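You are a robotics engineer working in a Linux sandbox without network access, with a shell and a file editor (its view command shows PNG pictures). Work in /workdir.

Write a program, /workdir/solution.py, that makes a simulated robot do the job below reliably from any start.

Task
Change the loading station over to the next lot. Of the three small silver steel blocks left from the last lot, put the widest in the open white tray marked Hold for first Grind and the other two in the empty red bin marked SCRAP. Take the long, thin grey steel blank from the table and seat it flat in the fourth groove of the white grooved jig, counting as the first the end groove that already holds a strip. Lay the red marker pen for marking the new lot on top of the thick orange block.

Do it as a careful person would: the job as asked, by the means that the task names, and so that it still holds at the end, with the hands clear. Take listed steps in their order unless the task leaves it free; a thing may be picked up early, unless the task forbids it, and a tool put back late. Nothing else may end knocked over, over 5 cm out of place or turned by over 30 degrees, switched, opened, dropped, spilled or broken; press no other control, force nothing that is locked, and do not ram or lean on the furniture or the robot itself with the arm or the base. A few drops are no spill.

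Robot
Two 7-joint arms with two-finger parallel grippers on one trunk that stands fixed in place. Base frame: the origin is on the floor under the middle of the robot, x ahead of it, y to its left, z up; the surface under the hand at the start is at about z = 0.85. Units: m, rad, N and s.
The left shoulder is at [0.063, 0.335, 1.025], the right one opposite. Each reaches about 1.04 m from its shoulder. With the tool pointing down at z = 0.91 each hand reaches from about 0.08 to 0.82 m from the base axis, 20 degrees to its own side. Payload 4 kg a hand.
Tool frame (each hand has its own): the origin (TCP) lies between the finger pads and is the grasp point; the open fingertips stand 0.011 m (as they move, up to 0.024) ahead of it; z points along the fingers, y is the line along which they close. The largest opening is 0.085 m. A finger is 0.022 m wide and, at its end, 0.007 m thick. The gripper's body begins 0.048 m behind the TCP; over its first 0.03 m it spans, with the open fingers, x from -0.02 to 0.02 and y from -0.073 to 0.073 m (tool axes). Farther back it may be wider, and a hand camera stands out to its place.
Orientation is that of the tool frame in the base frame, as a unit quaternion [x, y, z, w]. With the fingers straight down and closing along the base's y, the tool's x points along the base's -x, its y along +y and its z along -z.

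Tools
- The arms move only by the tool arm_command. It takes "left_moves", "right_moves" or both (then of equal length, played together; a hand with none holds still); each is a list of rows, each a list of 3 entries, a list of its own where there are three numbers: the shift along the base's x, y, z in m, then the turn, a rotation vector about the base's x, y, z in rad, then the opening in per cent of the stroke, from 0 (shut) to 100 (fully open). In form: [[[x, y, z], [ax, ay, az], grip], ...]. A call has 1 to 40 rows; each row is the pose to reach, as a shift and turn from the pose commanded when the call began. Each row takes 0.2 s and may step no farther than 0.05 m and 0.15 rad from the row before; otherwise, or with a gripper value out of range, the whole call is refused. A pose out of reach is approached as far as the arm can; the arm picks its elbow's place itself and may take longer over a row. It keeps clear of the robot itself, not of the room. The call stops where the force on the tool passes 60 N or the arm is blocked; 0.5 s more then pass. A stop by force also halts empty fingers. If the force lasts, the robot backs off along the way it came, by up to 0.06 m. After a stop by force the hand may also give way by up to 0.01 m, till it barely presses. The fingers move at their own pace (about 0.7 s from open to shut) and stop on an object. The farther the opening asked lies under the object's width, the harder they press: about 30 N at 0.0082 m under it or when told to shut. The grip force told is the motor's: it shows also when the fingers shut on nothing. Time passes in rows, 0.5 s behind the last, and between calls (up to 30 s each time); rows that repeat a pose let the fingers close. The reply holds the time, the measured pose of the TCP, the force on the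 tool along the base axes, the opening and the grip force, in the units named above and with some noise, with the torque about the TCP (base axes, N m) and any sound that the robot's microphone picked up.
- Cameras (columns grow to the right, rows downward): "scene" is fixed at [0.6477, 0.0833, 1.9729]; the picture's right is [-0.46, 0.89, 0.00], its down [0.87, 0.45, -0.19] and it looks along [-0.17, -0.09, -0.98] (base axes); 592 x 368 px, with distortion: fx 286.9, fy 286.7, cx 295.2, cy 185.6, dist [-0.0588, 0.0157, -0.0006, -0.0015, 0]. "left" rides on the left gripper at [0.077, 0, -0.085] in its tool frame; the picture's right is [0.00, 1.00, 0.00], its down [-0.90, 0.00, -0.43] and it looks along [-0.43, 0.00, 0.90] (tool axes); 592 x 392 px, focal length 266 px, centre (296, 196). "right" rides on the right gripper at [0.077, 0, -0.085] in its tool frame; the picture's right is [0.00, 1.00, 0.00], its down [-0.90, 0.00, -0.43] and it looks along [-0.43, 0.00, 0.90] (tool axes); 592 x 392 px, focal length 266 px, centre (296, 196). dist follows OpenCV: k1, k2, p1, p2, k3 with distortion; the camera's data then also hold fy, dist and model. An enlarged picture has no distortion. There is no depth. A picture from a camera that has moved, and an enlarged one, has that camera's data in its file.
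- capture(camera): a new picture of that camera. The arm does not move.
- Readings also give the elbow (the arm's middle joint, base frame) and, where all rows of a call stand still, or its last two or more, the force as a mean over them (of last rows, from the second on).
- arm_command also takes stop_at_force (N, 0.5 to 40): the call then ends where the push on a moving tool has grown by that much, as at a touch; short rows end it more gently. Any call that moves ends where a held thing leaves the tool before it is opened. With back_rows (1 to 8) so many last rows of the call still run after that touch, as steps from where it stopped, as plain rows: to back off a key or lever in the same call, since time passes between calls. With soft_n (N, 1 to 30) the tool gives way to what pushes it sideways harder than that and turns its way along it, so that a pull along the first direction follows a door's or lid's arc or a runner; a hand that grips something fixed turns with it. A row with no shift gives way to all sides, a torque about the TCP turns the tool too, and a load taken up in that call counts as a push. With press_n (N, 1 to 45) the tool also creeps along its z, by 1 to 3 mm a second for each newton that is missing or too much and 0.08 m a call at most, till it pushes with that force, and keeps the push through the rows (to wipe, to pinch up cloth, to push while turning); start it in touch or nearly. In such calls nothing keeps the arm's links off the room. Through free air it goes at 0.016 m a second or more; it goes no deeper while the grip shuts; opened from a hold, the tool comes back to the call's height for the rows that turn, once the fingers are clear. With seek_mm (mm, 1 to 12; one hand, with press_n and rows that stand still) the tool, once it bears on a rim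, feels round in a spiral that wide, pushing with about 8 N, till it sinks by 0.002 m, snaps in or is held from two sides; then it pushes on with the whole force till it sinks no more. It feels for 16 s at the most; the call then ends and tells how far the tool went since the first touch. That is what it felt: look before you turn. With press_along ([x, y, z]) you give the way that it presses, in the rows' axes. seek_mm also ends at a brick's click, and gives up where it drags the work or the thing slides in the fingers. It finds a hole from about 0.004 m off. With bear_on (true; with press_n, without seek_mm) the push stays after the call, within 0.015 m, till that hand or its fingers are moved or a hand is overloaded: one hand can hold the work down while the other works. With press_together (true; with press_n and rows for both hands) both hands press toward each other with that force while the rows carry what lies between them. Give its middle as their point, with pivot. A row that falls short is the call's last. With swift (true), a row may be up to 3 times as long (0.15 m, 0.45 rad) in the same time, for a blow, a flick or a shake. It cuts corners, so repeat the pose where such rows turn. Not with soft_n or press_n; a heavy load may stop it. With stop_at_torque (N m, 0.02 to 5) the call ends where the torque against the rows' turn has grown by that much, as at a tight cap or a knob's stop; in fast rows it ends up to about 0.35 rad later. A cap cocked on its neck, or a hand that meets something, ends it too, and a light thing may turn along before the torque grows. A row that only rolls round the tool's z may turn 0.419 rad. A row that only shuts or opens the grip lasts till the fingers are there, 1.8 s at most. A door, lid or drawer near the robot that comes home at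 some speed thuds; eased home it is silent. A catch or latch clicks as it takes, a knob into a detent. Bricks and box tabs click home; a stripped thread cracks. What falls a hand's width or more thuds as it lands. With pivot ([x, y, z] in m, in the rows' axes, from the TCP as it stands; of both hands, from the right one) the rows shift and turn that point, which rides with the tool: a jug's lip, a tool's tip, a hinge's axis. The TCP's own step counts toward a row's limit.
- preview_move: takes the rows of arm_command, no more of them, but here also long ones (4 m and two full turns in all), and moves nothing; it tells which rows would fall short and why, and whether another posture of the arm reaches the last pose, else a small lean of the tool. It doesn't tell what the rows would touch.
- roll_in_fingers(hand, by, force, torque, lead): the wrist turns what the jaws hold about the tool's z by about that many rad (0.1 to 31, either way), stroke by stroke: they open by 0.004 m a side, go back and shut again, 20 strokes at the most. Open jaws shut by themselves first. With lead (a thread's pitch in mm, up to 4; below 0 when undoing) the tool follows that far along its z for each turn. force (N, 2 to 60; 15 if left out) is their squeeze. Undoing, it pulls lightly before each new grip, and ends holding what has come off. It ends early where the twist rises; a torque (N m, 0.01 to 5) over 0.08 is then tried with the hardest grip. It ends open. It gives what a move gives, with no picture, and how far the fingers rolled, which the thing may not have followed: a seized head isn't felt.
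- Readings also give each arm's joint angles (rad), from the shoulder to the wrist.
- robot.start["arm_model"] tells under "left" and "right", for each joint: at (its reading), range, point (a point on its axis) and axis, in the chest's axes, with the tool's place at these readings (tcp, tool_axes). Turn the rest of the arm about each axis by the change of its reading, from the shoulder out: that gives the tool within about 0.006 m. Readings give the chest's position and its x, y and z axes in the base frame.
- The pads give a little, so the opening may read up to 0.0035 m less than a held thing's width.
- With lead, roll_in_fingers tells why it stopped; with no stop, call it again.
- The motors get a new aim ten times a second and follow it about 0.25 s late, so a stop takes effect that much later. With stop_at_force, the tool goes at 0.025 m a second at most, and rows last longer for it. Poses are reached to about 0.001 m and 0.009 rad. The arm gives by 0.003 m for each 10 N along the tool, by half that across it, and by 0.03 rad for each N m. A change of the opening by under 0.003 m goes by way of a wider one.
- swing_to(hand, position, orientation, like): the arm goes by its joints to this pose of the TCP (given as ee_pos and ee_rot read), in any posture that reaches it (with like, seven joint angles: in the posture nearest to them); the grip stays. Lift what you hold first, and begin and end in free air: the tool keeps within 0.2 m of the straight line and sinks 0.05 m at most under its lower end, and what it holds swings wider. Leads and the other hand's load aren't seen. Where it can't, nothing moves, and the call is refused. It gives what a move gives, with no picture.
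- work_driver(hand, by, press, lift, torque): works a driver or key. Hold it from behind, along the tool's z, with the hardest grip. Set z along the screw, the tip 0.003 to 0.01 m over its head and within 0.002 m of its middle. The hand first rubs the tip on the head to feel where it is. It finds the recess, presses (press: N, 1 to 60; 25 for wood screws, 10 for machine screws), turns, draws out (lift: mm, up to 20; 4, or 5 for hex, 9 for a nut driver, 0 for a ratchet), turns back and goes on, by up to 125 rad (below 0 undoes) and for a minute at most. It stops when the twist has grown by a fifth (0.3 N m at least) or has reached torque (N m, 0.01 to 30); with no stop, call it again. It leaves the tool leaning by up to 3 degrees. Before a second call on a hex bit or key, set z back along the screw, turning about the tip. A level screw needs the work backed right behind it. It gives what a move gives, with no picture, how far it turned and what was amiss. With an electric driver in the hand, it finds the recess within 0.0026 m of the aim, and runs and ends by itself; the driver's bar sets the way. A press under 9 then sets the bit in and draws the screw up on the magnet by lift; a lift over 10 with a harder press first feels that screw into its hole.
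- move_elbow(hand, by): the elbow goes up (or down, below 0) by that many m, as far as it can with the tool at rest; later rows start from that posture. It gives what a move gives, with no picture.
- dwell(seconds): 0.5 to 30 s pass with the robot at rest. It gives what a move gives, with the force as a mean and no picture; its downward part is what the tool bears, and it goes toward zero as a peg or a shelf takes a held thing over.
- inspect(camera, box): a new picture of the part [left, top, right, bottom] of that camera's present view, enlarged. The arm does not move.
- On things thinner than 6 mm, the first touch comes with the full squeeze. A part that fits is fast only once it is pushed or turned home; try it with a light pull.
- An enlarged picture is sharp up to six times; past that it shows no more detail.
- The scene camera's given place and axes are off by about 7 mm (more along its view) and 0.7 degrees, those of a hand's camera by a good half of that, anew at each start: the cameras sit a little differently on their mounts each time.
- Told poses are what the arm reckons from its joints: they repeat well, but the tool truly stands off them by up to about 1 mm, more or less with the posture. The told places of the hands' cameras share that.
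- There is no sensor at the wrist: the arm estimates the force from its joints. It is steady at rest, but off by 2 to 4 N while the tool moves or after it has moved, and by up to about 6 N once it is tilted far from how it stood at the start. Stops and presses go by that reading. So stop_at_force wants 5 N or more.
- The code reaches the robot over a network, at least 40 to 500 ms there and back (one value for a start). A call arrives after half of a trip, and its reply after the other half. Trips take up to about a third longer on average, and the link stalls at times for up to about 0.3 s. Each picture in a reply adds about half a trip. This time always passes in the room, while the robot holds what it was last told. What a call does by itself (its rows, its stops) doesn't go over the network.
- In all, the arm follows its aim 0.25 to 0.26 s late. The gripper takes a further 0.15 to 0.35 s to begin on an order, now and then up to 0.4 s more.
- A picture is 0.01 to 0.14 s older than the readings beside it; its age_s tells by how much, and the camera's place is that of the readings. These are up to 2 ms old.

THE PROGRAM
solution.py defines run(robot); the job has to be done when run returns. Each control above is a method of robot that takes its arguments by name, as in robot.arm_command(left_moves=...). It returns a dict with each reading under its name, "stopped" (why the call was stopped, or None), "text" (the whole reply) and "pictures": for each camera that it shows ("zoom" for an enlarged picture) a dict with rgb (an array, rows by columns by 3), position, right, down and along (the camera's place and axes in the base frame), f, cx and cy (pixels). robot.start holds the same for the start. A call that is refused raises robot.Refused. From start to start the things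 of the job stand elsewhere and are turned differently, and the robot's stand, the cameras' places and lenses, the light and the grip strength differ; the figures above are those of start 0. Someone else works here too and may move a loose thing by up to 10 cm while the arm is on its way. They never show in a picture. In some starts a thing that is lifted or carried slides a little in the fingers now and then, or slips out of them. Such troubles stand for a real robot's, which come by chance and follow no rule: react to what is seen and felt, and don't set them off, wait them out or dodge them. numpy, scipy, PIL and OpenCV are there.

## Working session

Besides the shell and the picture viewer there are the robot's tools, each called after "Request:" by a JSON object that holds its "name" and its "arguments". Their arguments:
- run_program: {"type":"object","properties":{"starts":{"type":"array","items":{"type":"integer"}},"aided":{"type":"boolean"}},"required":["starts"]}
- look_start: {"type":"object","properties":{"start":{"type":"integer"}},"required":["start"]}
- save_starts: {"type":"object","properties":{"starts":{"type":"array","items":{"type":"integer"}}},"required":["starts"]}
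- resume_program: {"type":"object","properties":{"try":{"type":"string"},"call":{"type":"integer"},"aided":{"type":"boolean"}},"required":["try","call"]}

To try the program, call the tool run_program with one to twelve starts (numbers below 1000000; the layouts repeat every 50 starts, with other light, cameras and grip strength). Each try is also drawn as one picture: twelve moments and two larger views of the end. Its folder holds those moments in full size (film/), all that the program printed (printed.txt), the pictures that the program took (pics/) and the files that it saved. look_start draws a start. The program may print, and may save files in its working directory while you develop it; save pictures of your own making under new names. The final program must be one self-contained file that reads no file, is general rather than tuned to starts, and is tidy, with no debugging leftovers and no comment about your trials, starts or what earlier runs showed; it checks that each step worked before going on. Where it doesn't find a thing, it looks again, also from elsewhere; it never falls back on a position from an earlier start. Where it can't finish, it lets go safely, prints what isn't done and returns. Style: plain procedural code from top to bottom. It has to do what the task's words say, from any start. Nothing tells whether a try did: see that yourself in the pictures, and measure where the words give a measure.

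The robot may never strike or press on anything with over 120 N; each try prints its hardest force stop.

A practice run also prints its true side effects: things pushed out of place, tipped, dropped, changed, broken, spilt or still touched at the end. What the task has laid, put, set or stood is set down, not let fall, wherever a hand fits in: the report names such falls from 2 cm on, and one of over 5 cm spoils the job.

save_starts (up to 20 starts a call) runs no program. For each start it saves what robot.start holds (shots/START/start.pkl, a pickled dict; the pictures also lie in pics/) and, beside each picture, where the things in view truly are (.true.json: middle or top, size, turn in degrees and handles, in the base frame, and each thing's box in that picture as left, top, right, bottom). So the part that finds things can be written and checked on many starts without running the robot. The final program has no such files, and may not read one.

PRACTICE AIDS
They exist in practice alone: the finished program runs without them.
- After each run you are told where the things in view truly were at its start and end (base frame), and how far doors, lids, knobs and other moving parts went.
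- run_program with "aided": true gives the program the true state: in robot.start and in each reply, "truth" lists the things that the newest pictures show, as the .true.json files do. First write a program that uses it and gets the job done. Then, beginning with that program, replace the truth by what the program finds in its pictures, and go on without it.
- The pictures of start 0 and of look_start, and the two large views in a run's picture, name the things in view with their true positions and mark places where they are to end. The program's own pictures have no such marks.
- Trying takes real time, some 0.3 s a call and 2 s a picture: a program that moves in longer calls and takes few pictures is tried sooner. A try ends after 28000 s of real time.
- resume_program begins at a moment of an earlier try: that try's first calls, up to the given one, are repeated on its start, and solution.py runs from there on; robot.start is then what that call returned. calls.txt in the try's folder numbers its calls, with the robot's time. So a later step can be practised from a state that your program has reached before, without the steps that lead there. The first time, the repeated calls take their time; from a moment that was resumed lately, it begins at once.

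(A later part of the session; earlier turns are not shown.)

Request:
{"name": "run_program", "arguments": {"starts": [1,2,5,6,7,9,10,13,14,17], "aided": true}}

```text
start 1: the program ran to its end; ended at 58 s after 32 calls; force stops 0; side effects: none; picture: runs/008_start1/film.png
truly, at the start (base frame, m): gauge block middle [0.36, -0.125, 0.854], turned 114.0 degrees; scrap bin middle [0.71, -0.261, 0.907], turned 0.0 degrees; gauge block middle [0.358, -0.223, 0.854], turned 162.0 degrees; gauge block middle [0.631, 0.137, 0.854], turned -138.0 degrees; parts tray middle [0.824, 0.232, 0.876], turned -90.0 degrees; steel blank middle [0.316, -0.072, 0.851], turned -91.0 degrees; fourth jig groove top [0.536, -0.186, 0.9], turned -90.0 degrees; marker pen middle [0.536, 0.163, 0.859], turned -32.0 degrees; stop block middle [0.559, -0.009, 0.875], turned -90.0 degrees; ground strip middle [0.536, -0.08, 0.902], turned 0.0 degrees; loading jig middle [0.536, -0.206, 0.878], turned -90.0 degrees; plastic guide middle [0.47, -0.493, 0.86], turned -91.0 degrees; plastic spacer middle [0.457, -0.511, 0.86], turned -91.0 degrees
truly, at the end (base frame, m): gauge block middle [0.36, -0.125, 0.854], turned 114.0 degrees; scrap bin middle [0.71, -0.261, 0.907], turned 0.0 degrees; gauge block middle [0.358, -0.223, 0.854], turned 162.0 degrees; gauge block middle [0.631, 0.137, 0.854], turned -138.0 degrees; parts tray middle [0.824, 0.232, 0.876], turned -90.0 degrees; steel blank middle [0.316, -0.072, 0.851], turned -91.0 degrees; fourth jig groove top [0.536, -0.186, 0.9], turned -90.0 degrees; marker pen middle [0.536, 0.163, 0.859], turned -32.0 degrees; stop block middle [0.559, -0.009, 0.875], turned -90.0 degrees; plastic spacer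 middle [0.457, -0.511, 0.86], turned -91.0 degrees; plastic spacer middle [0.456, -0.534, 0.862], turned -95.0 degrees; plastic spacer middle [0.46, -0.519, 0.86], turned -91.0 degrees; plastic spacer middle [0.457, -0.534, 0.86], turned -91.0 degrees; plastic guide middle [0.47, -0.493, 0.86], turned -91.0 degrees; plastic spacer middle [0.468, -0.519, 0.862], turned -95.0 degrees; plastic spacer middle [0.465, -0.527, 0.86], turned -91.0 degrees
truly, parts that move: line two start button slides from 0 (shut) to 4 (open) mm: -0 at the start, -0 to -0 on the way, -0 at the end; line two direction switch turns from -45 (shut) to 45 (open) degrees: 0 at the start, 0 to 0 on the way, 0 at the end

start 2: the program ran to its end; ended at 61 s after 32 calls; force stops 0; side effects: none; picture: runs/008_start2/film.png
truly, at the start (base frame, m): gauge block middle [0.359, -0.234, 0.854], turned -107.0 degrees; scrap bin middle [0.71, -0.261, 0.907], turned 0.0 degrees; gauge block middle [0.338, -0.331, 0.854], turned 77.0 degrees; gauge block middle [0.589, 0.216, 0.854], turned 150.0 degrees; parts tray middle [0.824, 0.232, 0.876], turned -90.0 degrees; steel blank middle [0.338, 0.003, 0.851], turned -78.0 degrees; fourth jig groove top [0.536, -0.186, 0.9], turned -90.0 degrees; marker pen middle [0.457, 0.156, 0.859], turned -47.0 degrees; stop block middle [0.574, 0.015, 0.875], turned -92.0 degrees; ground strip middle [0.536, -0.08, 0.902], turned 0.0 degrees; loading jig middle [0.536, -0.206, 0.878], turned -90.0 degrees
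truly, at the end (base frame, m): gauge block middle [0.359, -0.234, 0.854], turned -107.0 degrees; scrap bin middle [0.71, -0.261, 0.907], turned 0.0 degrees; gauge block middle [0.338, -0.331, 0.854], turned 77.0 degrees; gauge block middle [0.589, 0.216, 0.854], turned 150.0 degrees; parts tray middle [0.824, 0.232, 0.876], turned -90.0 degrees; steel blank middle [0.338, 0.003, 0.851], turned -78.0 degrees; fourth jig groove top [0.536, -0.186, 0.9], turned -90.0 degrees; marker pen middle [0.457, 0.156, 0.859], turned -47.0 degrees; stop block middle [0.574, 0.015, 0.875], turned -92.0 degrees; plastic spacer middle [0.457, -0.511, 0.86], turned -91.0 degrees; plastic spacer middle [0.456, -0.534, 0.862], turned -95.0 degrees; plastic spacer middle [0.46, -0.519, 0.86], turned -91.0 degrees; plastic spacer middle [0.457, -0.534, 0.86], turned -91.0 degrees; plastic guide middle [0.47, -0.493, 0.86], turned -91.0 degrees; plastic spacer middle [0.468, -0.519, 0.862], turned -95.0 degrees; plastic spacer middle [0.465, -0.527, 0.86], turned -91.0 degrees
truly, parts that move: line two start button slides from 0 (shut) to 4 (open) mm: -0 at the start, -0 to -0 on the way, -0 at the end; line two direction switch turns from -45 (shut) to 45 (open) degrees: 0 at the start, 0 to 0 on the way, 0 at the end

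start 5: the program ran to its end; ended at 53 s after 32 calls; force stops 0; side effects: none; picture: runs/008_start5/film.png
truly, at the start (base frame, m): gauge block middle [0.281, -0.099, 0.854], turned -143.0 degrees; scrap bin middle [0.675, -0.194, 0.907], turned 175.0 degrees; gauge block middle [0.276, -0.268, 0.854], turned 17.0 degrees; gauge block middle [0.537, 0.214, 0.854], turned 145.0 degrees; parts tray middle [0.733, 0.266, 0.876], turned -113.0 degrees; steel blank middle [0.379, 0.271, 0.851], turned 60.0 degrees; fourth jig groove top [0.486, -0.136, 0.9], turned -90.0 degrees; marker pen middle [0.34, 0.16, 0.859], turned 0.0 degrees; stop block middle [0.509, 0.041, 0.875], turned -90.0 degrees; loading jig middle [0.486, -0.156, 0.878], turned -90.0 degrees; ground strip middle [0.486, -0.03, 0.902], turned 0.0 degrees; plastic guide middle [0.42, -0.443, 0.86], turned -91.0 degrees; plastic spacer middle [0.407, -0.461, 0.86], turned -91.0 degrees; plastic spacer middle [0.418, -0.469, 0.862], turned -95.0 degrees; plastic spacer middle [0.41, -0.469, 0.86], turned -91.0 degrees
truly, at the end (base frame, m): scrap bin middle [0.675, -0.194, 0.907], turned 175.0 degrees; gauge block middle [0.276, -0.268, 0.854], turned 17.0 degrees; gauge block middle [0.537, 0.214, 0.854], turned 145.0 degrees; parts tray middle [0.733, 0.266, 0.876], turned -113.0 degrees; steel blank middle [0.379, 0.271, 0.851], turned 60.0 degrees; fourth jig groove top [0.486, -0.136, 0.9], turned -90.0 degrees; marker pen middle [0.34, 0.16, 0.859], turned 0.0 degrees; stop block middle [0.509, 0.041, 0.875], turned -90.0 degrees; plastic spacer middle [0.406, -0.484, 0.862], turned -95.0 degrees; plastic spacer middle [0.407, -0.461, 0.86], turned -91.0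 degrees; plastic spacer middle [0.407, -0.484, 0.86], turned -91.0 degrees; plastic spacer middle [0.41, -0.469, 0.86], turned -91.0 degrees; plastic spacer middle [0.418, -0.469, 0.862], turned -95.0 degrees; plastic spacer middle [0.415, -0.477, 0.86], turned -91.0 degrees; plastic spacer middle [0.416, -0.492, 0.86], turned -91.0 degrees; plastic guide middle [0.42, -0.443, 0.86], turned -91.0 degrees
truly, parts that move: line two start button slides from 0 (shut) to 4 (open) mm: -0 at the start, -0 to -0 on the way, -0 at the end; line two direction switch turns from -45 (shut) to 45 (open) degrees: 0 at the start, 0 to 0 on the way, 0 at the end

start 6: the program ran to its end; ended at 54 s after 32 calls; force stops 0; side effects: none; picture: runs/008_start6/film.png
truly, at the start (base frame, m): gauge block middle [0.33, -0.212, 0.854], turned 65.0 degrees; scrap bin middle [0.66, -0.261, 0.907], turned 0.0 degrees; gauge block middle [0.331, -0.285, 0.854], turned 23.0 degrees; gauge block middle [0.58, 0.137, 0.854], turned -150.0 degrees; parts tray middle [0.77, 0.249, 0.876], turned 103.0 degrees; steel blank middle [0.263, 0.001, 0.851], turned -83.0 degrees; fourth jig groove top [0.486, -0.186, 0.9], turned -90.0 degrees; marker pen middle [0.438, 0.163, 0.859], turned -153.0 degrees; stop block middle [0.531, 0.062, 0.875], turned -92.0 degrees; ground strip middle [0.486, -0.079, 0.902], turned 0.0 degrees; loading jig middle [0.486, -0.205, 0.878], turned -90.0 degrees; plastic guide middle [0.42, -0.493, 0.86], turned -91.0 degrees; line two start button middle [0.823, -0.232, 0.982], slid to -0.0 (shut 0.0, open 0.004); plastic spacer middle [0.408, -0.511, 0.86], turned -91.0 degrees
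truly, at the end (base frame, m): gauge block middle [0.33, -0.212, 0.854], turned 65.0 degrees; scrap bin middle [0.66, -0.261, 0.907], turned 0.0 degrees; gauge block middle [0.331, -0.285, 0.854], turned 23.0 degrees; gauge block middle [0.58, 0.137, 0.854], turned -150.0 degrees; parts tray middle [0.77, 0.249, 0.876], turned 103.0 degrees; steel blank middle [0.263, 0.001, 0.851], turned -83.0 degrees; fourth jig groove top [0.486, -0.186, 0.9], turned -90.0 degrees; marker pen middle [0.438, 0.163, 0.859], turned -153.0 degrees; stop block middle [0.531, 0.062, 0.875], turned -92.0 degrees; plastic spacer middle [0.408, -0.511, 0.86], turned -91.0 degrees; plastic spacer middle [0.406, -0.534, 0.862], turned -94.0 degrees; plastic spacer middle [0.41, -0.519, 0.86], turned -91.0 degrees; plastic guide middle [0.42, -0.493, 0.86], turned -91.0 degrees; plastic spacer middle [0.407, -0.534, 0.86], turned -91.0 degrees; plastic spacer middle [0.418, -0.519, 0.862], turned -94.0 degrees; plastic spacer middle [0.415, -0.527, 0.86], turned -91.0 degrees
truly, parts that move: line two start button slides from 0 (shut) to 4 (open) mm: -0 at the start, -0 to -0 on the way, -0 at the end; line two direction switch turns from -45 (shut) to 45 (open) degrees: 0 at the start, 0 to 0 on the way, 0 at the end

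start 7: the program ran to its end; ended at 56 s after 32 calls; force stops 0; side effects: none; picture: runs/008_start7/film.png
truly, at the start (base frame, m): gauge block middle [0.32, -0.175, 0.854], turned -173.0 degrees; scrap bin middle [0.66, -0.311, 0.907], turned 0.0 degrees; gauge block middle [0.3, -0.284, 0.854], turned 69.0 degrees; gauge block middle [0.529, 0.071, 0.854], turned 32.0 degrees; parts tray middle [0.774, 0.182, 0.876], turned -90.0 degrees; steel blank middle [0.351, 0.154, 0.851], turned -23.0 degrees; fourth jig groove top [0.486, -0.236, 0.9], turned -90.0 degrees; marker pen middle [0.34, 0.06, 0.859], turned 0.0 degrees; stop block middle [0.509, -0.059, 0.875], turned -90.0 degrees; ground strip middle [0.486, -0.13, 0.902], turned 0.0 degrees; loading jig middle [0.486, -0.256, 0.878], turned -90.0 degrees
truly, at the end (base frame, m): gauge block middle [0.32, -0.175, 0.854], turned -173.0 degrees; scrap bin middle [0.66, -0.311, 0.907], turned 0.0 degrees; gauge block middle [0.3, -0.284, 0.854], turned 69.0 degrees; gauge block middle [0.529, 0.071, 0.854], turned 32.0 degrees; parts tray middle [0.774, 0.182, 0.876], turned -90.0 degrees; steel blank middle [0.351, 0.154, 0.851], turned -23.0 degrees; fourth jig groove top [0.486, -0.236, 0.9], turned -90.0 degrees; marker pen middle [0.34, 0.06, 0.859], turned 0.0 degrees; stop block middle [0.509, -0.059, 0.875], turned -90.0 degrees; plastic spacer middle [0.407, -0.561, 0.86], turned -91.0 degrees; plastic guide middle [0.42, -0.543, 0.86], turned -91.0 degrees; plastic spacer middle [0.41, -0.569, 0.86], turned -91.0 degrees; plastic spacer middle [0.418, -0.569, 0.862], turned -95.0 degrees; plastic spacer middle [0.406, -0.584, 0.862], turned -95.0 degrees;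 plastic spacer middle [0.407, -0.584, 0.86], turned -91.0 degrees; plastic spacer middle [0.415, -0.577, 0.86], turned -91.0 degrees
truly, parts that move: line two start button slides from 0 (shut) to 4 (open) mm: -0 at the start, -0 to -0 on the way, -0 at the end; line two direction switch turns from -45 (shut) to 45 (open) degrees: 0 at the start, 0 to 0 on the way, 0 at the end

start 9: the program ran to its end; ended at 58 s after 32 calls; force stops 0; side effects: none; picture: runs/008_start9/film.png
truly, at the start (base frame, m): gauge block middle [0.342, -0.202, 0.854], turned 9.0 degrees; scrap bin middle [0.683, -0.277, 0.907], turned 4.0 degrees; gauge block middle [0.303, -0.291, 0.854], turned 112.0 degrees; gauge block middle [0.572, 0.214, 0.854], turned -125.0 degrees; parts tray middle [0.774, 0.232, 0.876], turned -90.0 degrees; steel blank middle [0.32, 0.01, 0.851], turned 0.0 degrees; fourth jig groove top [0.486, -0.186, 0.9], turned -90.0 degrees; marker pen middle [0.341, 0.178, 0.859], turned -129.0 degrees; stop block middle [0.534, 0.081, 0.875], turned -55.0 degrees; ground strip middle [0.486, -0.08, 0.902], turned 0.0 degrees; loading jig middle [0.486, -0.206, 0.878], turned -90.0 degrees
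truly, at the end (base frame, m): gauge block middle [0.342, -0.202, 0.854], turned 9.0 degrees; scrap bin middle [0.683, -0.277, 0.907], turned 4.0 degrees; gauge block middle [0.303, -0.291, 0.854], turned 112.0 degrees; gauge block middle [0.572, 0.214, 0.854], turned -125.0 degrees; parts tray middle [0.774, 0.232, 0.876], turned -90.0 degrees; steel blank middle [0.32, 0.01, 0.851], turned 0.0 degrees; fourth jig groove top [0.486, -0.186, 0.9], turned -90.0 degrees; marker pen middle [0.341, 0.178, 0.859], turned -129.0 degrees; stop block middle [0.534, 0.081, 0.875], turned -55.0 degrees; plastic spacer middle [0.407, -0.511, 0.86], turned -91.0 degrees; plastic spacer middle [0.406, -0.534, 0.862], turned -95.0 degrees; plastic spacer middle [0.41, -0.519, 0.86], turned -91.0 degrees; plastic guide middle [0.42, -0.493, 0.86], turned -91.0 degrees; plastic spacer middle [0.407, -0.534, 0.86], turned -91.0 degrees; plastic spacer middle [0.418, -0.519, 0.862], turned -95.0 degrees; plastic spacer middle [0.415, -0.527, 0.86], turned -91.0 degrees
truly, parts that move: line two start button slides from 0 (shut) to 4 (open) mm: -0 at the start, -0 to -0 on the way, -0 at the end; line two direction switch turns from -45 (shut) to 45 (open) degrees: 0 at the start, 0 to 0 on the way, 0 at the end

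start 10: the program ran to its end; ended at 53 s after 32 calls; force stops 0; side effects: none; picture: runs/008_start10/film.png
truly, at the start (base frame, m): gauge block middle [0.23, -0.153, 0.854], turned 68.0 degrees; scrap bin middle [0.672, -0.232, 0.909], turned 0.0 degrees; gauge block middle [0.273, -0.293, 0.854], turned -87.0 degrees; gauge block middle [0.512, 0.242, 0.854], turned -120.0 degrees; parts tray middle [0.724, 0.282, 0.876], turned -90.0 degrees; steel blank middle [0.387, 0.117, 0.851], turned 176.0 degrees; fourth jig groove top [0.436, -0.136, 0.9], turned -90.0 degrees; marker pen middle [0.416, 0.171, 0.859], turned 8.0 degrees; stop block middle [0.459, 0.041, 0.875], turned -90.0 degrees; loading jig middle [0.436, -0.156, 0.878], turned -90.0 degrees; ground strip middle [0.436, -0.03, 0.902], turned 0.0 degrees; plastic guide middle [0.37, -0.443, 0.86], turned -91.0 degrees; plastic spacer middle [0.357, -0.461, 0.86], turned -91.0 degrees; line two start button middle [0.773, -0.182, 0.982], slid to -0.0 (shut 0.0, open 0.004); plastic spacer middle [0.368, -0.469, 0.862], turned -95.0 degrees; plastic spacer middle [0.36, -0.469, 0.86], turned -91.0 degrees
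truly, at the end (base frame, m): scrap bin middle [0.672, -0.232, 0.909], turned 0.0 degrees; gauge block middle [0.273, -0.293, 0.854], turned -87.0 degrees; gauge block middle [0.512, 0.242, 0.854], turned -120.0 degrees; parts tray middle [0.724, 0.282, 0.876], turned -90.0 degrees; steel blank middle [0.387, 0.117, 0.851], turned 176.0 degrees; fourth jig groove top [0.436, -0.136, 0.9], turned -90.0 degrees; marker pen middle [0.416, 0.171, 0.859], turned 8.0 degrees; stop block middle [0.459, 0.041, 0.875], turned -90.0 degrees; plastic spacer middle [0.356, -0.484, 0.862], turned -95.0 degrees; plastic spacer middle [0.357, -0.461, 0.86], turned -91.0 degrees; plastic spacer middle [0.357, -0.484, 0.86], turned -91.0 degrees; plastic spacer middle [0.36, -0.469, 0.86], turned -91.0 degrees; plastic spacer middle [0.368, -0.469, 0.862], turned -95.0 degrees; plastic spacer middle [0.365, -0.477, 0.86], turned -91.0 degrees; plastic spacer middle [0.366, -0.492, 0.86], turned -91.0 degrees; plastic guide middle [0.37, -0.443, 0.86], turned -91.0 degrees
truly, parts that move: line two start button slides from 0 (shut) to 4 (open) mm: -0 at the start, -0 to -0 on the way, -0 at the end; line two direction switch turns from -45 (shut) to 45 (open) degrees: 0 at the start, 0 to 0 on the way, 0 at the end

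start 13: the program ran to its end; ended at 47 s after 32 calls; force stops 0; side effects: none; picture: runs/008_start13/film.png
truly, at the start (base frame, m): gauge block middle [0.312, -0.257, 0.854], turned 142.0 degrees; scrap bin middle [0.66, -0.311, 0.907], turned 0.0 degrees; gauge block middle [0.266, -0.281, 0.854], turned -52.0 degrees; gauge block middle [0.547, 0.135, 0.854], turned 157.0 degrees; parts tray middle [0.741, 0.187, 0.876], turned 8.0 degrees; steel blank middle [0.296, 0.185, 0.851], turned -105.0 degrees; fourth jig groove top [0.486, -0.236, 0.9], turned -90.0 degrees; marker pen middle [0.437, 0.09, 0.859], turned 2.0 degrees; stop block middle [0.509, -0.059, 0.875], turned -90.0 degrees; ground strip middle [0.486, -0.129, 0.902], turned 0.0 degrees; loading jig middle [0.486, -0.255, 0.878], turned -90.0 degrees
truly, at the end (base frame, m): gauge block middle [0.312, -0.257, 0.854], turned 142.0 degrees; scrap bin middle [0.66, -0.311, 0.907], turned 0.0 degrees; gauge block middle [0.266, -0.281, 0.854], turned -52.0 degrees; gauge block middle [0.547, 0.135, 0.854], turned 157.0 degrees; parts tray middle [0.741, 0.187, 0.876], turned 8.0 degrees; steel blank middle [0.296, 0.185, 0.851], turned -105.0 degrees; fourth jig groove top [0.486, -0.236, 0.9], turned -90.0 degrees; marker pen middle [0.437, 0.09, 0.859], turned 2.0 degrees; stop block middle [0.509, -0.059, 0.875], turned -90.0 degrees; plastic spacer middle [0.408, -0.561, 0.86], turned -91.0 degrees; plastic guide middle [0.42, -0.543, 0.86], turned -91.0 degrees; plastic spacer middle [0.41, -0.569, 0.86], turned -91.0 degrees; plastic spacer middle [0.418, -0.569, 0.862], turned -94.0 degrees; plastic spacer middle [0.406, -0.584, 0.862], turned -94.0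 degrees; plastic spacer middle [0.407, -0.584, 0.86], turned -91.0 degrees; plastic spacer middle [0.415, -0.577, 0.86], turned -91.0 degrees
truly, parts that move: line two start button slides from 0 (shut) to 4 (open) mm: -0 at the start, -0 to -0 on the way, -0 at the end; line two direction switch turns from -45 (shut) to 45 (open) degrees: 0 at the start, 0 to 0 on the way, 0 at the end

start 14: the program ran to its end; ended at 47 s after 32 calls; force stops 0; side effects: none; picture: runs/008_start14/film.png
truly, at the start (base frame, m): gauge block middle [0.353, -0.23, 0.854], turned 76.0 degrees; scrap bin middle [0.685, -0.251, 0.907], turned 168.0 degrees; gauge block middle [0.353, -0.314, 0.854], turned 0.0 degrees; gauge block middle [0.57, 0.131, 0.854], turned 122.0 degrees; parts tray middle [0.714, 0.231, 0.876], turned -94.0 degrees; steel blank middle [0.289, -0.034, 0.851], turned -110.0 degrees; fourth jig groove top [0.486, -0.186, 0.9], turned -90.0 degrees; marker pen middle [0.426, 0.156, 0.859], turned 96.0 degrees; stop block middle [0.509, -0.009, 0.875], turned -90.0 degrees; loading jig middle [0.486, -0.205, 0.878], turned -90.0 degrees; ground strip middle [0.486, -0.079, 0.902], turned 0.0 degrees; plastic guide middle [0.42, -0.493, 0.86], turned -91.0 degrees; plastic spacer middle [0.408, -0.511, 0.86], turned -91.0 degrees; plastic spacer middle [0.418, -0.519, 0.862], turned -94.0 degrees; plastic spacer middle [0.41, -0.519, 0.86], turned -91.0 degrees; plastic spacer middle [0.415, -0.527, 0.86], turned -91.0 degrees
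truly, at the end (base frame, m): gauge block middle [0.353, -0.23, 0.854], turned 76.0 degrees; scrap bin middle [0.685, -0.251, 0.907], turned 168.0 degrees; gauge block middle [0.353, -0.314, 0.854], turned 0.0 degrees; gauge block middle [0.57, 0.131, 0.854], turned 122.0 degrees; parts tray middle [0.714, 0.231, 0.876], turned -94.0 degrees; steel blank middle [0.289, -0.034, 0.851], turned -110.0 degrees; fourth jig groove top [0.486, -0.186, 0.9], turned -90.0 degrees; marker pen middle [0.426, 0.156, 0.859], turned 96.0 degrees; stop block middle [0.509, -0.009, 0.875], turned -90.0 degrees; plastic spacer middle [0.408, -0.511, 0.86], turned -91.0 degrees; plastic spacer middle [0.406, -0.534, 0.862], turned -94.0 degrees; plastic spacer middle [0.41, -0.519, 0.86], turned -91.0 degrees; plastic guide middle [0.42, -0.493, 0.86], turned -91.0 degrees; plastic spacer middle [0.407, -0.534, 0.86], turned -91.0 degrees; plastic spacer middle [0.418, -0.519, 0.862], turned -94.0 degrees; plastic spacer middle [0.415, -0.527, 0.86], turned -91.0 degrees
truly, parts that move: line two start button slides from 0 (shut) to 4 (open) mm: -0 at the start, -0 to -0 on the way, -0 at the end; line two direction switch turns from -45 (shut) to 45 (open) degrees: 0 at the start, 0 to 0 on the way, 0 at the end

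start 17: the program ran to its end; ended at 53 s after 32 calls; force stops 0; side effects: none; picture: runs/008_start17/film.png
truly, at the start (base frame, m): gauge block middle [0.315, -0.187, 0.854], turned 154.0 degrees; scrap bin middle [0.684, -0.308, 0.907], turned -174.0 degrees; gauge block middle [0.27, -0.282, 0.854], turned 29.0 degrees; gauge block middle [0.595, 0.14, 0.854], turned 84.0 degrees; parts tray middle [0.749, 0.196, 0.876], turned -1.0 degrees; steel blank middle [0.378, 0.158, 0.851], turned -24.0 degrees; fourth jig groove top [0.486, -0.236, 0.9], turned -90.0 degrees; marker pen middle [0.49, 0.083, 0.859], turned 4.0 degrees; stop block middle [0.529, -0.04, 0.875], turned 88.0 degrees; ground strip middle [0.486, -0.129, 0.902], turned 0.0 degrees; loading jig middle [0.486, -0.255, 0.878], turned -90.0 degrees
truly, at the end (base frame, m): gauge block middle [0.315, -0.187, 0.854], turned 154.0 degrees; scrap bin middle [0.684, -0.308, 0.907], turned -174.0 degrees; gauge block middle [0.27, -0.282, 0.854], turned 29.0 degrees; gauge block middle [0.595, 0.14, 0.854], turned 84.0 degrees; parts tray middle [0.749, 0.196, 0.876], turned -1.0 degrees; steel blank middle [0.378, 0.158, 0.851], turned -24.0 degrees; fourth jig groove top [0.486, -0.236, 0.9], turned -90.0 degrees; marker pen middle [0.49, 0.083, 0.859], turned 4.0 degrees; stop block middle [0.529, -0.04, 0.875], turned 88.0 degrees; plastic spacer middle [0.408, -0.561, 0.86], turned -91.0 degrees; plastic guide middle [0.42, -0.543, 0.86], turned -91.0 degrees; plastic spacer middle [0.41, -0.569, 0.86], turned -91.0 degrees; plastic spacer middle [0.418, -0.569, 0.862], turned -94.0 degrees; plastic spacer middle [0.406, -0.584, 0.862], turned -94.0 degrees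; plastic spacer middle [0.407, -0.584, 0.86], turned -91.0 degrees; plastic spacer middle [0.415, -0.577, 0.86], turned -91.0 degrees
truly, parts that move: line two start button slides from 0 (shut) to 4 (open) mm: -0 at the start, -0 to -0 on the way, -0 at the end; line two direction switch turns from -45 (shut) to 45 (open) degrees: 0 at the start, 0 to 0 on the way, 0 at the end
```

```bash
cd /workdir; ls runs
```

```text
002_start0
003_start0
004_start0
005_start0
005_start3
005_start9
006_start3
007_start12
008_start1
008_start10
008_start13
008_start14
008_start17
008_start2
008_start5
008_start6
008_start7
008_start9
```

```bash
cd /workdir
cat > p_vision.py <<'E'
# ---------------------------------------------------------------- pictures

def unit(vectors):
    return vectors / np.linalg.norm(vectors, axis=-1, keepdims=True)


def place(pose, points):
    """Points of a thing's own frame in the base frame; pose is (x, y, yaw)."""
    c, s = np.cos(pose[2]), np.sin(pose[2])
    return np.asarray(points, float) @ [[c, s, 0], [-s, c, 0], [0, 0, 1]] + [pose[0], pose[1], 0]


def local(pose, points):
    """Where points of the base frame lie in a thing's own frame (x and y)."""
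    c, s = np.cos(pose[2]), np.sin(pose[2])
    return (np.asarray(points, float)[..., :2] - pose[:2]) @ [[c, -s], [s, c]]


def mounted(view, mount):
    """The view with its told place corrected by a shift and a turn in the camera's axes."""
    position, axes = view["told"]
    return {**view, "position": position + axes @ mount[:3],
            "axes": axes @ Rotation.from_rotvec(mount[3:]).as_matrix()}


def make_view(picture, mount):
    axes = np.column_stack([picture["right"], picture["down"], picture["along"]])
    rgb = picture["rgb"].astype(np.float32)
    return mounted({"rgb": rgb, "grey": np.log(rgb @ np.float32([0.2, 0.5, 0.3]) + 20),
                    "told": (np.array(picture["position"]), Rotation.from_matrix(axes).as_matrix()),
                    "f": picture["f"], "centre": np.array([picture["cx"], picture["cy"]])}, mount)


def project(view, points):
    rays = (np.asarray(points, float) - view["position"]) @ view["axes"]
    return view["centre"] + view["f"] * rays[..., :2] / np.maximum(rays[..., 2:], 1e-3)


def in_view(view, pixels, border=0):
    height, width = view["grey"].shape
    return (pixels > border).all(-1) & (pixels < [width - border, height - border]).all(-1)


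def sample(image, pixels):
    flat = (pixels - 0.5).astype(np.float32).reshape(len(pixels), -1, 2)
    values = cv2.remap(image, flat, None, cv2.INTER_LINEAR, borderMode=cv2.BORDER_REPLICATE)
    return values.reshape(pixels.shape[:-1] + image.shape[2:])


def ramp(values, low, high):
    return np.clip((values - low) / (high - low), 0, 1)


def colours(rgb):
    """How well each pixel fits the colours that the things are told apart by."""
    r, g, b = np.moveaxis(cv2.GaussianBlur(rgb, (0, 0), 0.8), -1, 0)
    top = np.maximum(np.maximum(r, g), b) + 5
    saturation = 1 - (np.minimum(np.minimum(r, g), b) + 5) / top
    redness, yellowness = (r - g) / top, (g - b) / top
    return {"plain": ramp(saturation, 0.36, 0.24) * ramp(top, 45, 80),
            "warm": ramp(redness, 0.2, 0.35),
            "red": ramp(redness, 0.35, 0.5) * ramp(yellowness, 0.085, 0.045),
            "orange": ramp(redness, 0.3, 0.45) * ramp(yellowness, 0.03, 0.07) * ramp(top, 110, 150)}


def search(view, shapes, centre, half, z, yaws=None):
    """Matches shapes of one kind to the picture, seen from above at height z.

    A shape's parts are rectangles, each of which should show an edge or a colour.
    Gives the best separate matches round the centre as (score, name, pose)."""
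    kind = SHAPES[shapes[0]]
    cell, margin = kind["cell"], kind["size"][0] / 2 + 0.02
    corner = np.asarray(centre[:2]) - half - margin
    xs, ys = (corner[i] + np.arange(0, 2 * (half[i] + margin), cell / 2) for i in (0, 1))
    pixels = project(view, np.stack(np.broadcast_arrays(xs[None], ys[:, None], z), -1))
    seen = in_view(view, pixels, 1)
    if seen.sum() * cell ** 2 / 4 < kind["size"][0] * kind["size"][1]:
        return []
    left, top, width, height = cv2.boundingRect(seen.astype(np.uint8))
    crop = np.s_[top:top + height // 2 * 2, left:left + width // 2 * 2]
    corner = np.array([xs[left], ys[top]]) + cell / 4
    size = np.array([width // 2, height // 2])
    rgb, grey, seen = (cv2.resize(image, size, interpolation=cv2.INTER_AREA) for image in (
        sample(view["rgb"], pixels[crop]), sample(view["grey"], pixels[crop]), np.float32(seen[crop])))
    sharp = cv2.GaussianBlur(grey, (0, 0), 0.6) - cv2.GaussianBlur(grey, (0, 0), 2.5)
    slope = np.hypot(*np.gradient(sharp))
    noise = 0.004 + 0.8 * np.quantile(slope[seen > 0.9], 0.35)
    maps = {**colours(rgb), "calm": 1 / (1 + (cv2.blur(slope, (3, 3)) / (2.5 * noise)) ** 2)}
    needed = {part[0] for name in shapes for part in SHAPES[name]["parts"]}
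    maps = {name: maps[name] * seen for name in needed & set(maps)}

    found = []
    for yaw in np.radians(np.arange(0, kind["period"], kind["step"])) if yaws is None else yaws:
        turn = np.array([[np.cos(yaw), -np.sin(yaw)], [np.sin(yaw), np.cos(yaw)]])
        extent = np.int32(abs(turn.T) @ size)
        warp = np.c_[turn, size / 2 - turn @ extent / 2]
        turned = {name: cv2.warpAffine(image, warp, extent, flags=cv2.INTER_LINEAR | cv2.WARP_INVERSE_MAP)
                  for name, image in {**maps, "sharp": sharp, "seen": seen}.items()}
        for name, dx, dy, run, across in (("side", 0, 1, (9, 1), (3, 1)), ("end", 1, 0, (1, 5), (1, 3))):
            if name in needed:
                edge = cv2.blur(cv2.Sobel(turned["sharp"], -1, dx, dy, ksize=1, scale=0.5), run) ** 2
                edge = cv2.dilate(edge, np.ones(across)) * (turned["seen"] > 0.9)
                turned[name] = edge / (edge + (2 * noise) ** 2)
            if name + " rim" in needed:
                ridge = -cv2.blur(cv2.Sobel(turned["sharp"], -1, 2 * dx, 2 * dy, ksize=1), run)
                ridge = cv2.dilate(np.maximum(ridge, 0), np.ones(across)) * (turned["seen"] > 0.9)
                turned[name + " rim"] = ridge / (ridge + 2 * noise)
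        pad = int(margin / cell) + 2
        logs = {}
        for name in shapes:
            total = np.zeros(extent[::-1], np.float32)
            for layer, u, v, length, breadth in SHAPES[name]["parts"]:
                window = (int(length / cell / 2) * 2 + 1, int(breadth / cell / 2) * 2 + 1)
                if (layer, window) not in logs:
                    mean = np.pad(cv2.blur(turned[layer], window), pad)
                    logs[layer, window] = np.log(np.maximum(mean, 0) + 0.03)
                column, row = pad + round(u / cell), pad + round(v / cell)
                total += logs[layer, window][row:row + extent[1], column:column + extent[0]]
            total /= len(SHAPES[name]["parts"])
            rows, columns = np.nonzero((total == cv2.dilate(total, np.ones((9, 9)))) & (total > np.log(0.3)))
            for row, column in zip(rows, columns):
                at = corner + cell * (warp @ [column, row, 1])
                if (abs(at - centre[:2]) <= half).all():
                    found.append((float(np.exp(total[row, column])), name, np.r_[at, yaw]))
    return best_apart(found, kind["apart"])


def best_apart(matches, apart):
    kept = []
    for match in sorted(matches, key=lambda match: -match[0]):
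        if all(np.linalg.norm(match[2][:2] - other[2][:2]) > apart for other in kept):
            kept.append(match)
        if len(kept) == 25:
            break
    return kept
E
cat > p_shapes.py <<'E'
import cv2
import numpy as np
from scipy.ndimage import gaussian_filter1d
from scipy.optimize import least_squares
from scipy.spatial.transform import Rotation

TABLE = 0.85
PITCH = 0.0355

def mirrored(layer, u, v, length, breadth):
    """A part of a shape together with its mirror images."""
    return [(layer, a, b, length, breadth) for a in {u, -u} for b in {v, -v}]


def bar(length, width, height, step):
    """The shape of a piece of plain steel lying on a calm surface."""
    return {"size": (length, width, height), "cell": 0.001, "step": step, "period": 180, "apart": 0.012,
            "parts": mirrored("side", length / 4, width / 2, length / 2 - 0.004, 0)
            + mirrored("end", length / 2, 0, 0, width - 0.003)
            + mirrored("calm", 0, width / 2 + 0.009, length, 0.004)
            + [("plain", 0, 0, length, width + 0.012)]}

SHAPES = {
    "block 20": bar(0.035, 0.020, 0.009, 6),
    "block 10": bar(0.035, 0.010, 0.009, 6),
    "block 5": bar(0.035, 0.005, 0.009, 6),
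    "blank": bar(0.172, 0.012, 0.002, 1.5),
    "marker": {"size": (0.135, 0.018, 0.018), "cell": 0.002, "step": 3, "period": 360, "apart": 0.03,
               "parts": [("red", 0.034, 0, 0.016, 0.008), ("red", 0.055, 0, 0.016, 0.008),
                         ("warm", -0.064, 0, 0.004, 0.008), ("plain", -0.048, 0, 0.02, 0.008),
                         ("plain", 0.004, 0, 0.02, 0.008), ("end", 0.0675, 0, 0, 0.008),
                         ("side", 0.045, 0.009, 0.036, 0), ("side", 0.045, -0.009, 0.036, 0)]},
    "orange block": {"size": (0.198, 0.079, 0.05), "cell": 0.003, "step": 3, "period": 180, "apart": 0.05,
                     "parts": mirrored("orange", 0.05, 0.02, 0.09, 0.034)
                     + mirrored("side", 0.05, 0.0395, 0.09, 0) + mirrored("end", 0.099, 0, 0, 0.07)},
    "bin": {"size": (0.302, 0.102, 0.115), "cell": 0.004, "step": 4, "period": 360, "apart": 0.05,
            "parts": [("red", u, v, 0.075, 0.04) for u in (-0.06, 0.02, 0.105) for v in (-0.025, 0.025)]
            + [("side", u, v, 0.11, 0) for u in (-0.035, 0.085) for v in (-0.05, 0.05)]
            + [("end", 0.15, 0, 0, 0.09)]},
    "tray": {"size": (0.26, 0.174, 0.052), "cell": 0.0025, "step": 2, "period": 180, "apart": 0.05,
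             "parts": mirrored("side rim", 0.06, 0.0848, 0.11, 0) + mirrored("end rim", 0.1275, 0.04, 0, 0.07)
             + mirrored("plain", 0.06, 0, 0.11, 0.15) + [("calm", 0, 0, 0.16, 0.08)]},
    "jig": {"size": (0.36, 0.198, 0.056), "cell": 0.0025, "step": 2, "period": 360, "apart": 0.05,
            "parts": [("warm", 0, v, 0.016, 0.1) for v in (-0.11, 0.008)]
            + [("plain", 0, 0.095, 0.016, 0.05)] + mirrored("plain", 0.05, 0, 0.06, 0.24)
            + [("end", 0, 0.001 * v, 0, 0.1) for v in ()] 
            + [("side", u, k * PITCH + v, 0.06, 0) for u in (-0.05, 0.05) for k, v in ((-4, -0.0075), (-1, 0.0075), (0, -0.0075), (3, 0.0075))]},
}
E
cat > ev.py <<'E'
import glob,pickle,sys,time
exec(open('p_shapes.py').read()); exec(open('p_vision.py').read())
NAME={'gauge block20':'block 20','gauge block10':'block 10','gauge block5':'block 5','steel blank':'blank','marker pen':'marker','stop block':'orange block','scrap bin':'bin','parts tray':'tray','fourth jig groove':'jig'}
def load(d):
    L=pickle.load(open(d+'/log.pkl','rb')); T={}
    for l in L:
        for t in l['truth']:
            n=t['name']
            if n=='gauge block': n+=str(int(t['size'][1]*1000))
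            if n in NAME: T[NAME[n]]=np.r_[t.get('centre',t.get('top'))[:2],np.radians(t['yaw']+(90 if NAME[n] in('bin','jig') else 0))]
    return L,T
def one(a):
    d,kind,views=a; L,T=load(d); out=[]
    shapes=['block 20','block 10','block 5'] if kind=='block' else [kind]
    z=TABLE+SHAPES[shapes[0]]['size'][2]*(0.6 if kind=='marker' else 1)
    for l in L:
        if l['name'] not in views or (l['name']=='start' and l['cam']=='scene' and kind!='jig'): continue
        v=make_view(l['pic'],np.zeros(6)); t0=time.time()
        c,h=T['jig'][:2]+[0.02,0.17],np.array([0.26,0.43])
        if kind in('bin','tray'): c,h=T['jig'][:2]+[0.15,0.2],np.array([0.3,0.43])
        M=search(v,shapes,c,h,z); s=''; tol=0.03 if l['cam']=='scene' else 0.02
        for n in shapes:
            if not in_view(v,project(v,np.r_[T[n][:2],z]),15): continue
            m=[m for m in M if np.linalg.norm(m[2][:2]-T[n][:2])<tol]
            per=SHAPES[n]['period'] if kind!='block' else 180
            s+=f" {n[6:] if kind=='block' else ''}:"+(f"{m[0][0]:.2f}"+('' if m[0][1]==n else '('+m[0][1][6:]+')')+('' if abs((np.degrees(m[0][2][2]-T[n][2])+per/2)%per-per/2)<9 else 'Y') if m else '----')
        F=[m for m in M if all(np.linalg.norm(m[2][:2]-T[n][:2])>tol for n in shapes)]
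        if F: s+=f" F{F[0][0]:.2f}"+(f"@{np.round((F[0][2][:2]-T['jig'][:2])*100).astype(int)}" if F[0][0]>0.55 else '')
        out.append(f"{l['name'][:6]}{s}")
    return d.split('start')[1]+' '+' | '.join(out)+f' {time.time()-t0:.1f}s'
if __name__=='__main__':
    from multiprocessing import Pool
    cv2.setNumThreads(1)
    with Pool(2) as p:
        for r in p.imap(one,[(d,sys.argv[1],sys.argv[2].split(',')) for d in sorted(glob.glob('runs/008*'))]): print(r)
E
python3 ev.py block V1,V2,V3; python3 ev.py blank V1,V2,V3;  python3 ev.py marker V2,V3
```

```text
1 V1 10:---- 5:0.86 F0.93@[-4 16] | V2 20:0.92(5) 5:0.90 F0.95@[-4  6] | V3 20:0.97 F0.93@[22 33] 1.4s
10 V1 10:1.00 5:0.95 F0.95@[  6 -22] | V2 20:0.94(5) F0.97@[-5  5] | V3 20:0.98 F0.93@[22 33] 1.4s
13 V1 10:0.81 5:---- F0.94@[-5 17] | V2 20:0.94(5) F0.97@[6 6] | V3 20:0.97 F0.91@[25 53] 1.5s
14 V1 10:0.93(5) 5:0.93Y F0.95@[-1 16] | V2 20:---- F0.97@[-5  6] | V3 20:0.99 F0.90@[22 19] 1.5s
17 V1 10:0.90 5:0.98 F0.95@[ 0 15] | V2 20:---- 5:0.93 F0.92@[-4  7] | V3 20:0.97 F0.93@[9 6] 1.5s
2 V1 10:0.94 5:---- F0.92@[-4 17] | V2 20:0.93(5) F0.98@[4 6] | V3 20:0.89(5) F0.94@[23 19] 1.4s
5 V1 10:0.92(5) 5:0.96 F0.94@[-1 14] | V2 20:0.92(5) F0.97@[-4  6] | V3 20:0.91 F0.93@[9 5] 1.4s
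6 V1 10:---- 5:---- F0.97@[-3 15] | V2 20:---- F0.98@[4 6] | V3 20:0.98 F0.92@[24 20] 1.4s
7 V1 10:---- 5:0.91 F0.91@[-4 15] | V2 20:---- 5:0.98(10) F1.00@[4 6] | V3 20:0.94 F0.95@[26 53] 1.5s
9 V1 10:0.94 5:---- F0.93@[-5 16] | V2 20:0.90(5) F0.96@[5 5] | V3 20:0.98 F0.91@[22 40] 1.5s
1 V1 :---- F0.88@[ 2 17] | V2 :0.75 F0.94@[3 5] | V3 F0.83@[22 40] 4.4s
10 V1 F0.91@[ 3 17] | V2 :0.87 F0.91@[2 5] | V3 :---- F0.82@[22 43] 4.4s
13 V1 F0.86@[ 2 18] | V2 :1.00 F0.90@[3 6] | V3 F0.74@[25 59] 4.3s
14 V1 :---- F0.86@[ 3 16] | V2 :0.81 F0.94@[2 5] | V3 F0.80@[15 38] 4.5s
17 V1 F0.92@[ 2 16] | V2 :---- F0.81@[3 7] | V3 F0.80@[ 3 12] 4.4s
2 V1 F0.86@[ 5 18] | V2 :0.91 F0.92@[3 6] | V3 F0.85@[22 44] 4.3s
5 V1 F0.89@[ 2 15] | V2 :0.86 F0.90@[3 6] | V3 F0.80@[18 44] 4.3s
6 V1 F0.90@[ 3 15] | V2 :0.87 F0.92@[4 6] | V3 F0.76@[27 60] 4.2s
7 V1 F0.80@[ 5 16] | V2 :0.99 F0.92@[3 6] | V3 F0.88@[22 44] 4.3s
9 V1 F0.88@[ 2 16] | V2 :0.91 F0.90@[3 4] | V3 F0.82@[23 40] 4.3s
1 V2 :0.99 F0.68@[ 7 27] | V3 :1.01 F0.85@[19  9] 1.0s
10 V2 :1.01 F0.67@[3 4] | V3 :0.65 F0.81@[16  5] 1.0s
13 V2 :1.02 F0.70@[4 4] | V3 :0.46Y F0.83@[19 10] 1.0s
14 V2 :1.00 F0.71@[2 4] | V3 :0.96 F0.84@[16  8] 1.0s
17 V2 :0.99 F0.65@[ 9 33] | V3 :0.98 F0.85@[21 10] 1.0s
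2 V2 :1.02 F0.99@[-2 28] | V3 F1.00@[-2 28] 1.0s
5 V2 :1.02 F0.66@[-6 30] | V3 F0.77@[13  8] 1.0s
6 V2 :1.01 F0.66@[-12  31] | V3 :---- F0.74@[15 12] 1.0s
7 V2 :1.02 F0.66@[-6 30] | V3 F0.86@[19 11] 1.0s
9 V2 :1.00 F0.65@[-20  29] | V3 F0.58@[20  7] 1.1s
```

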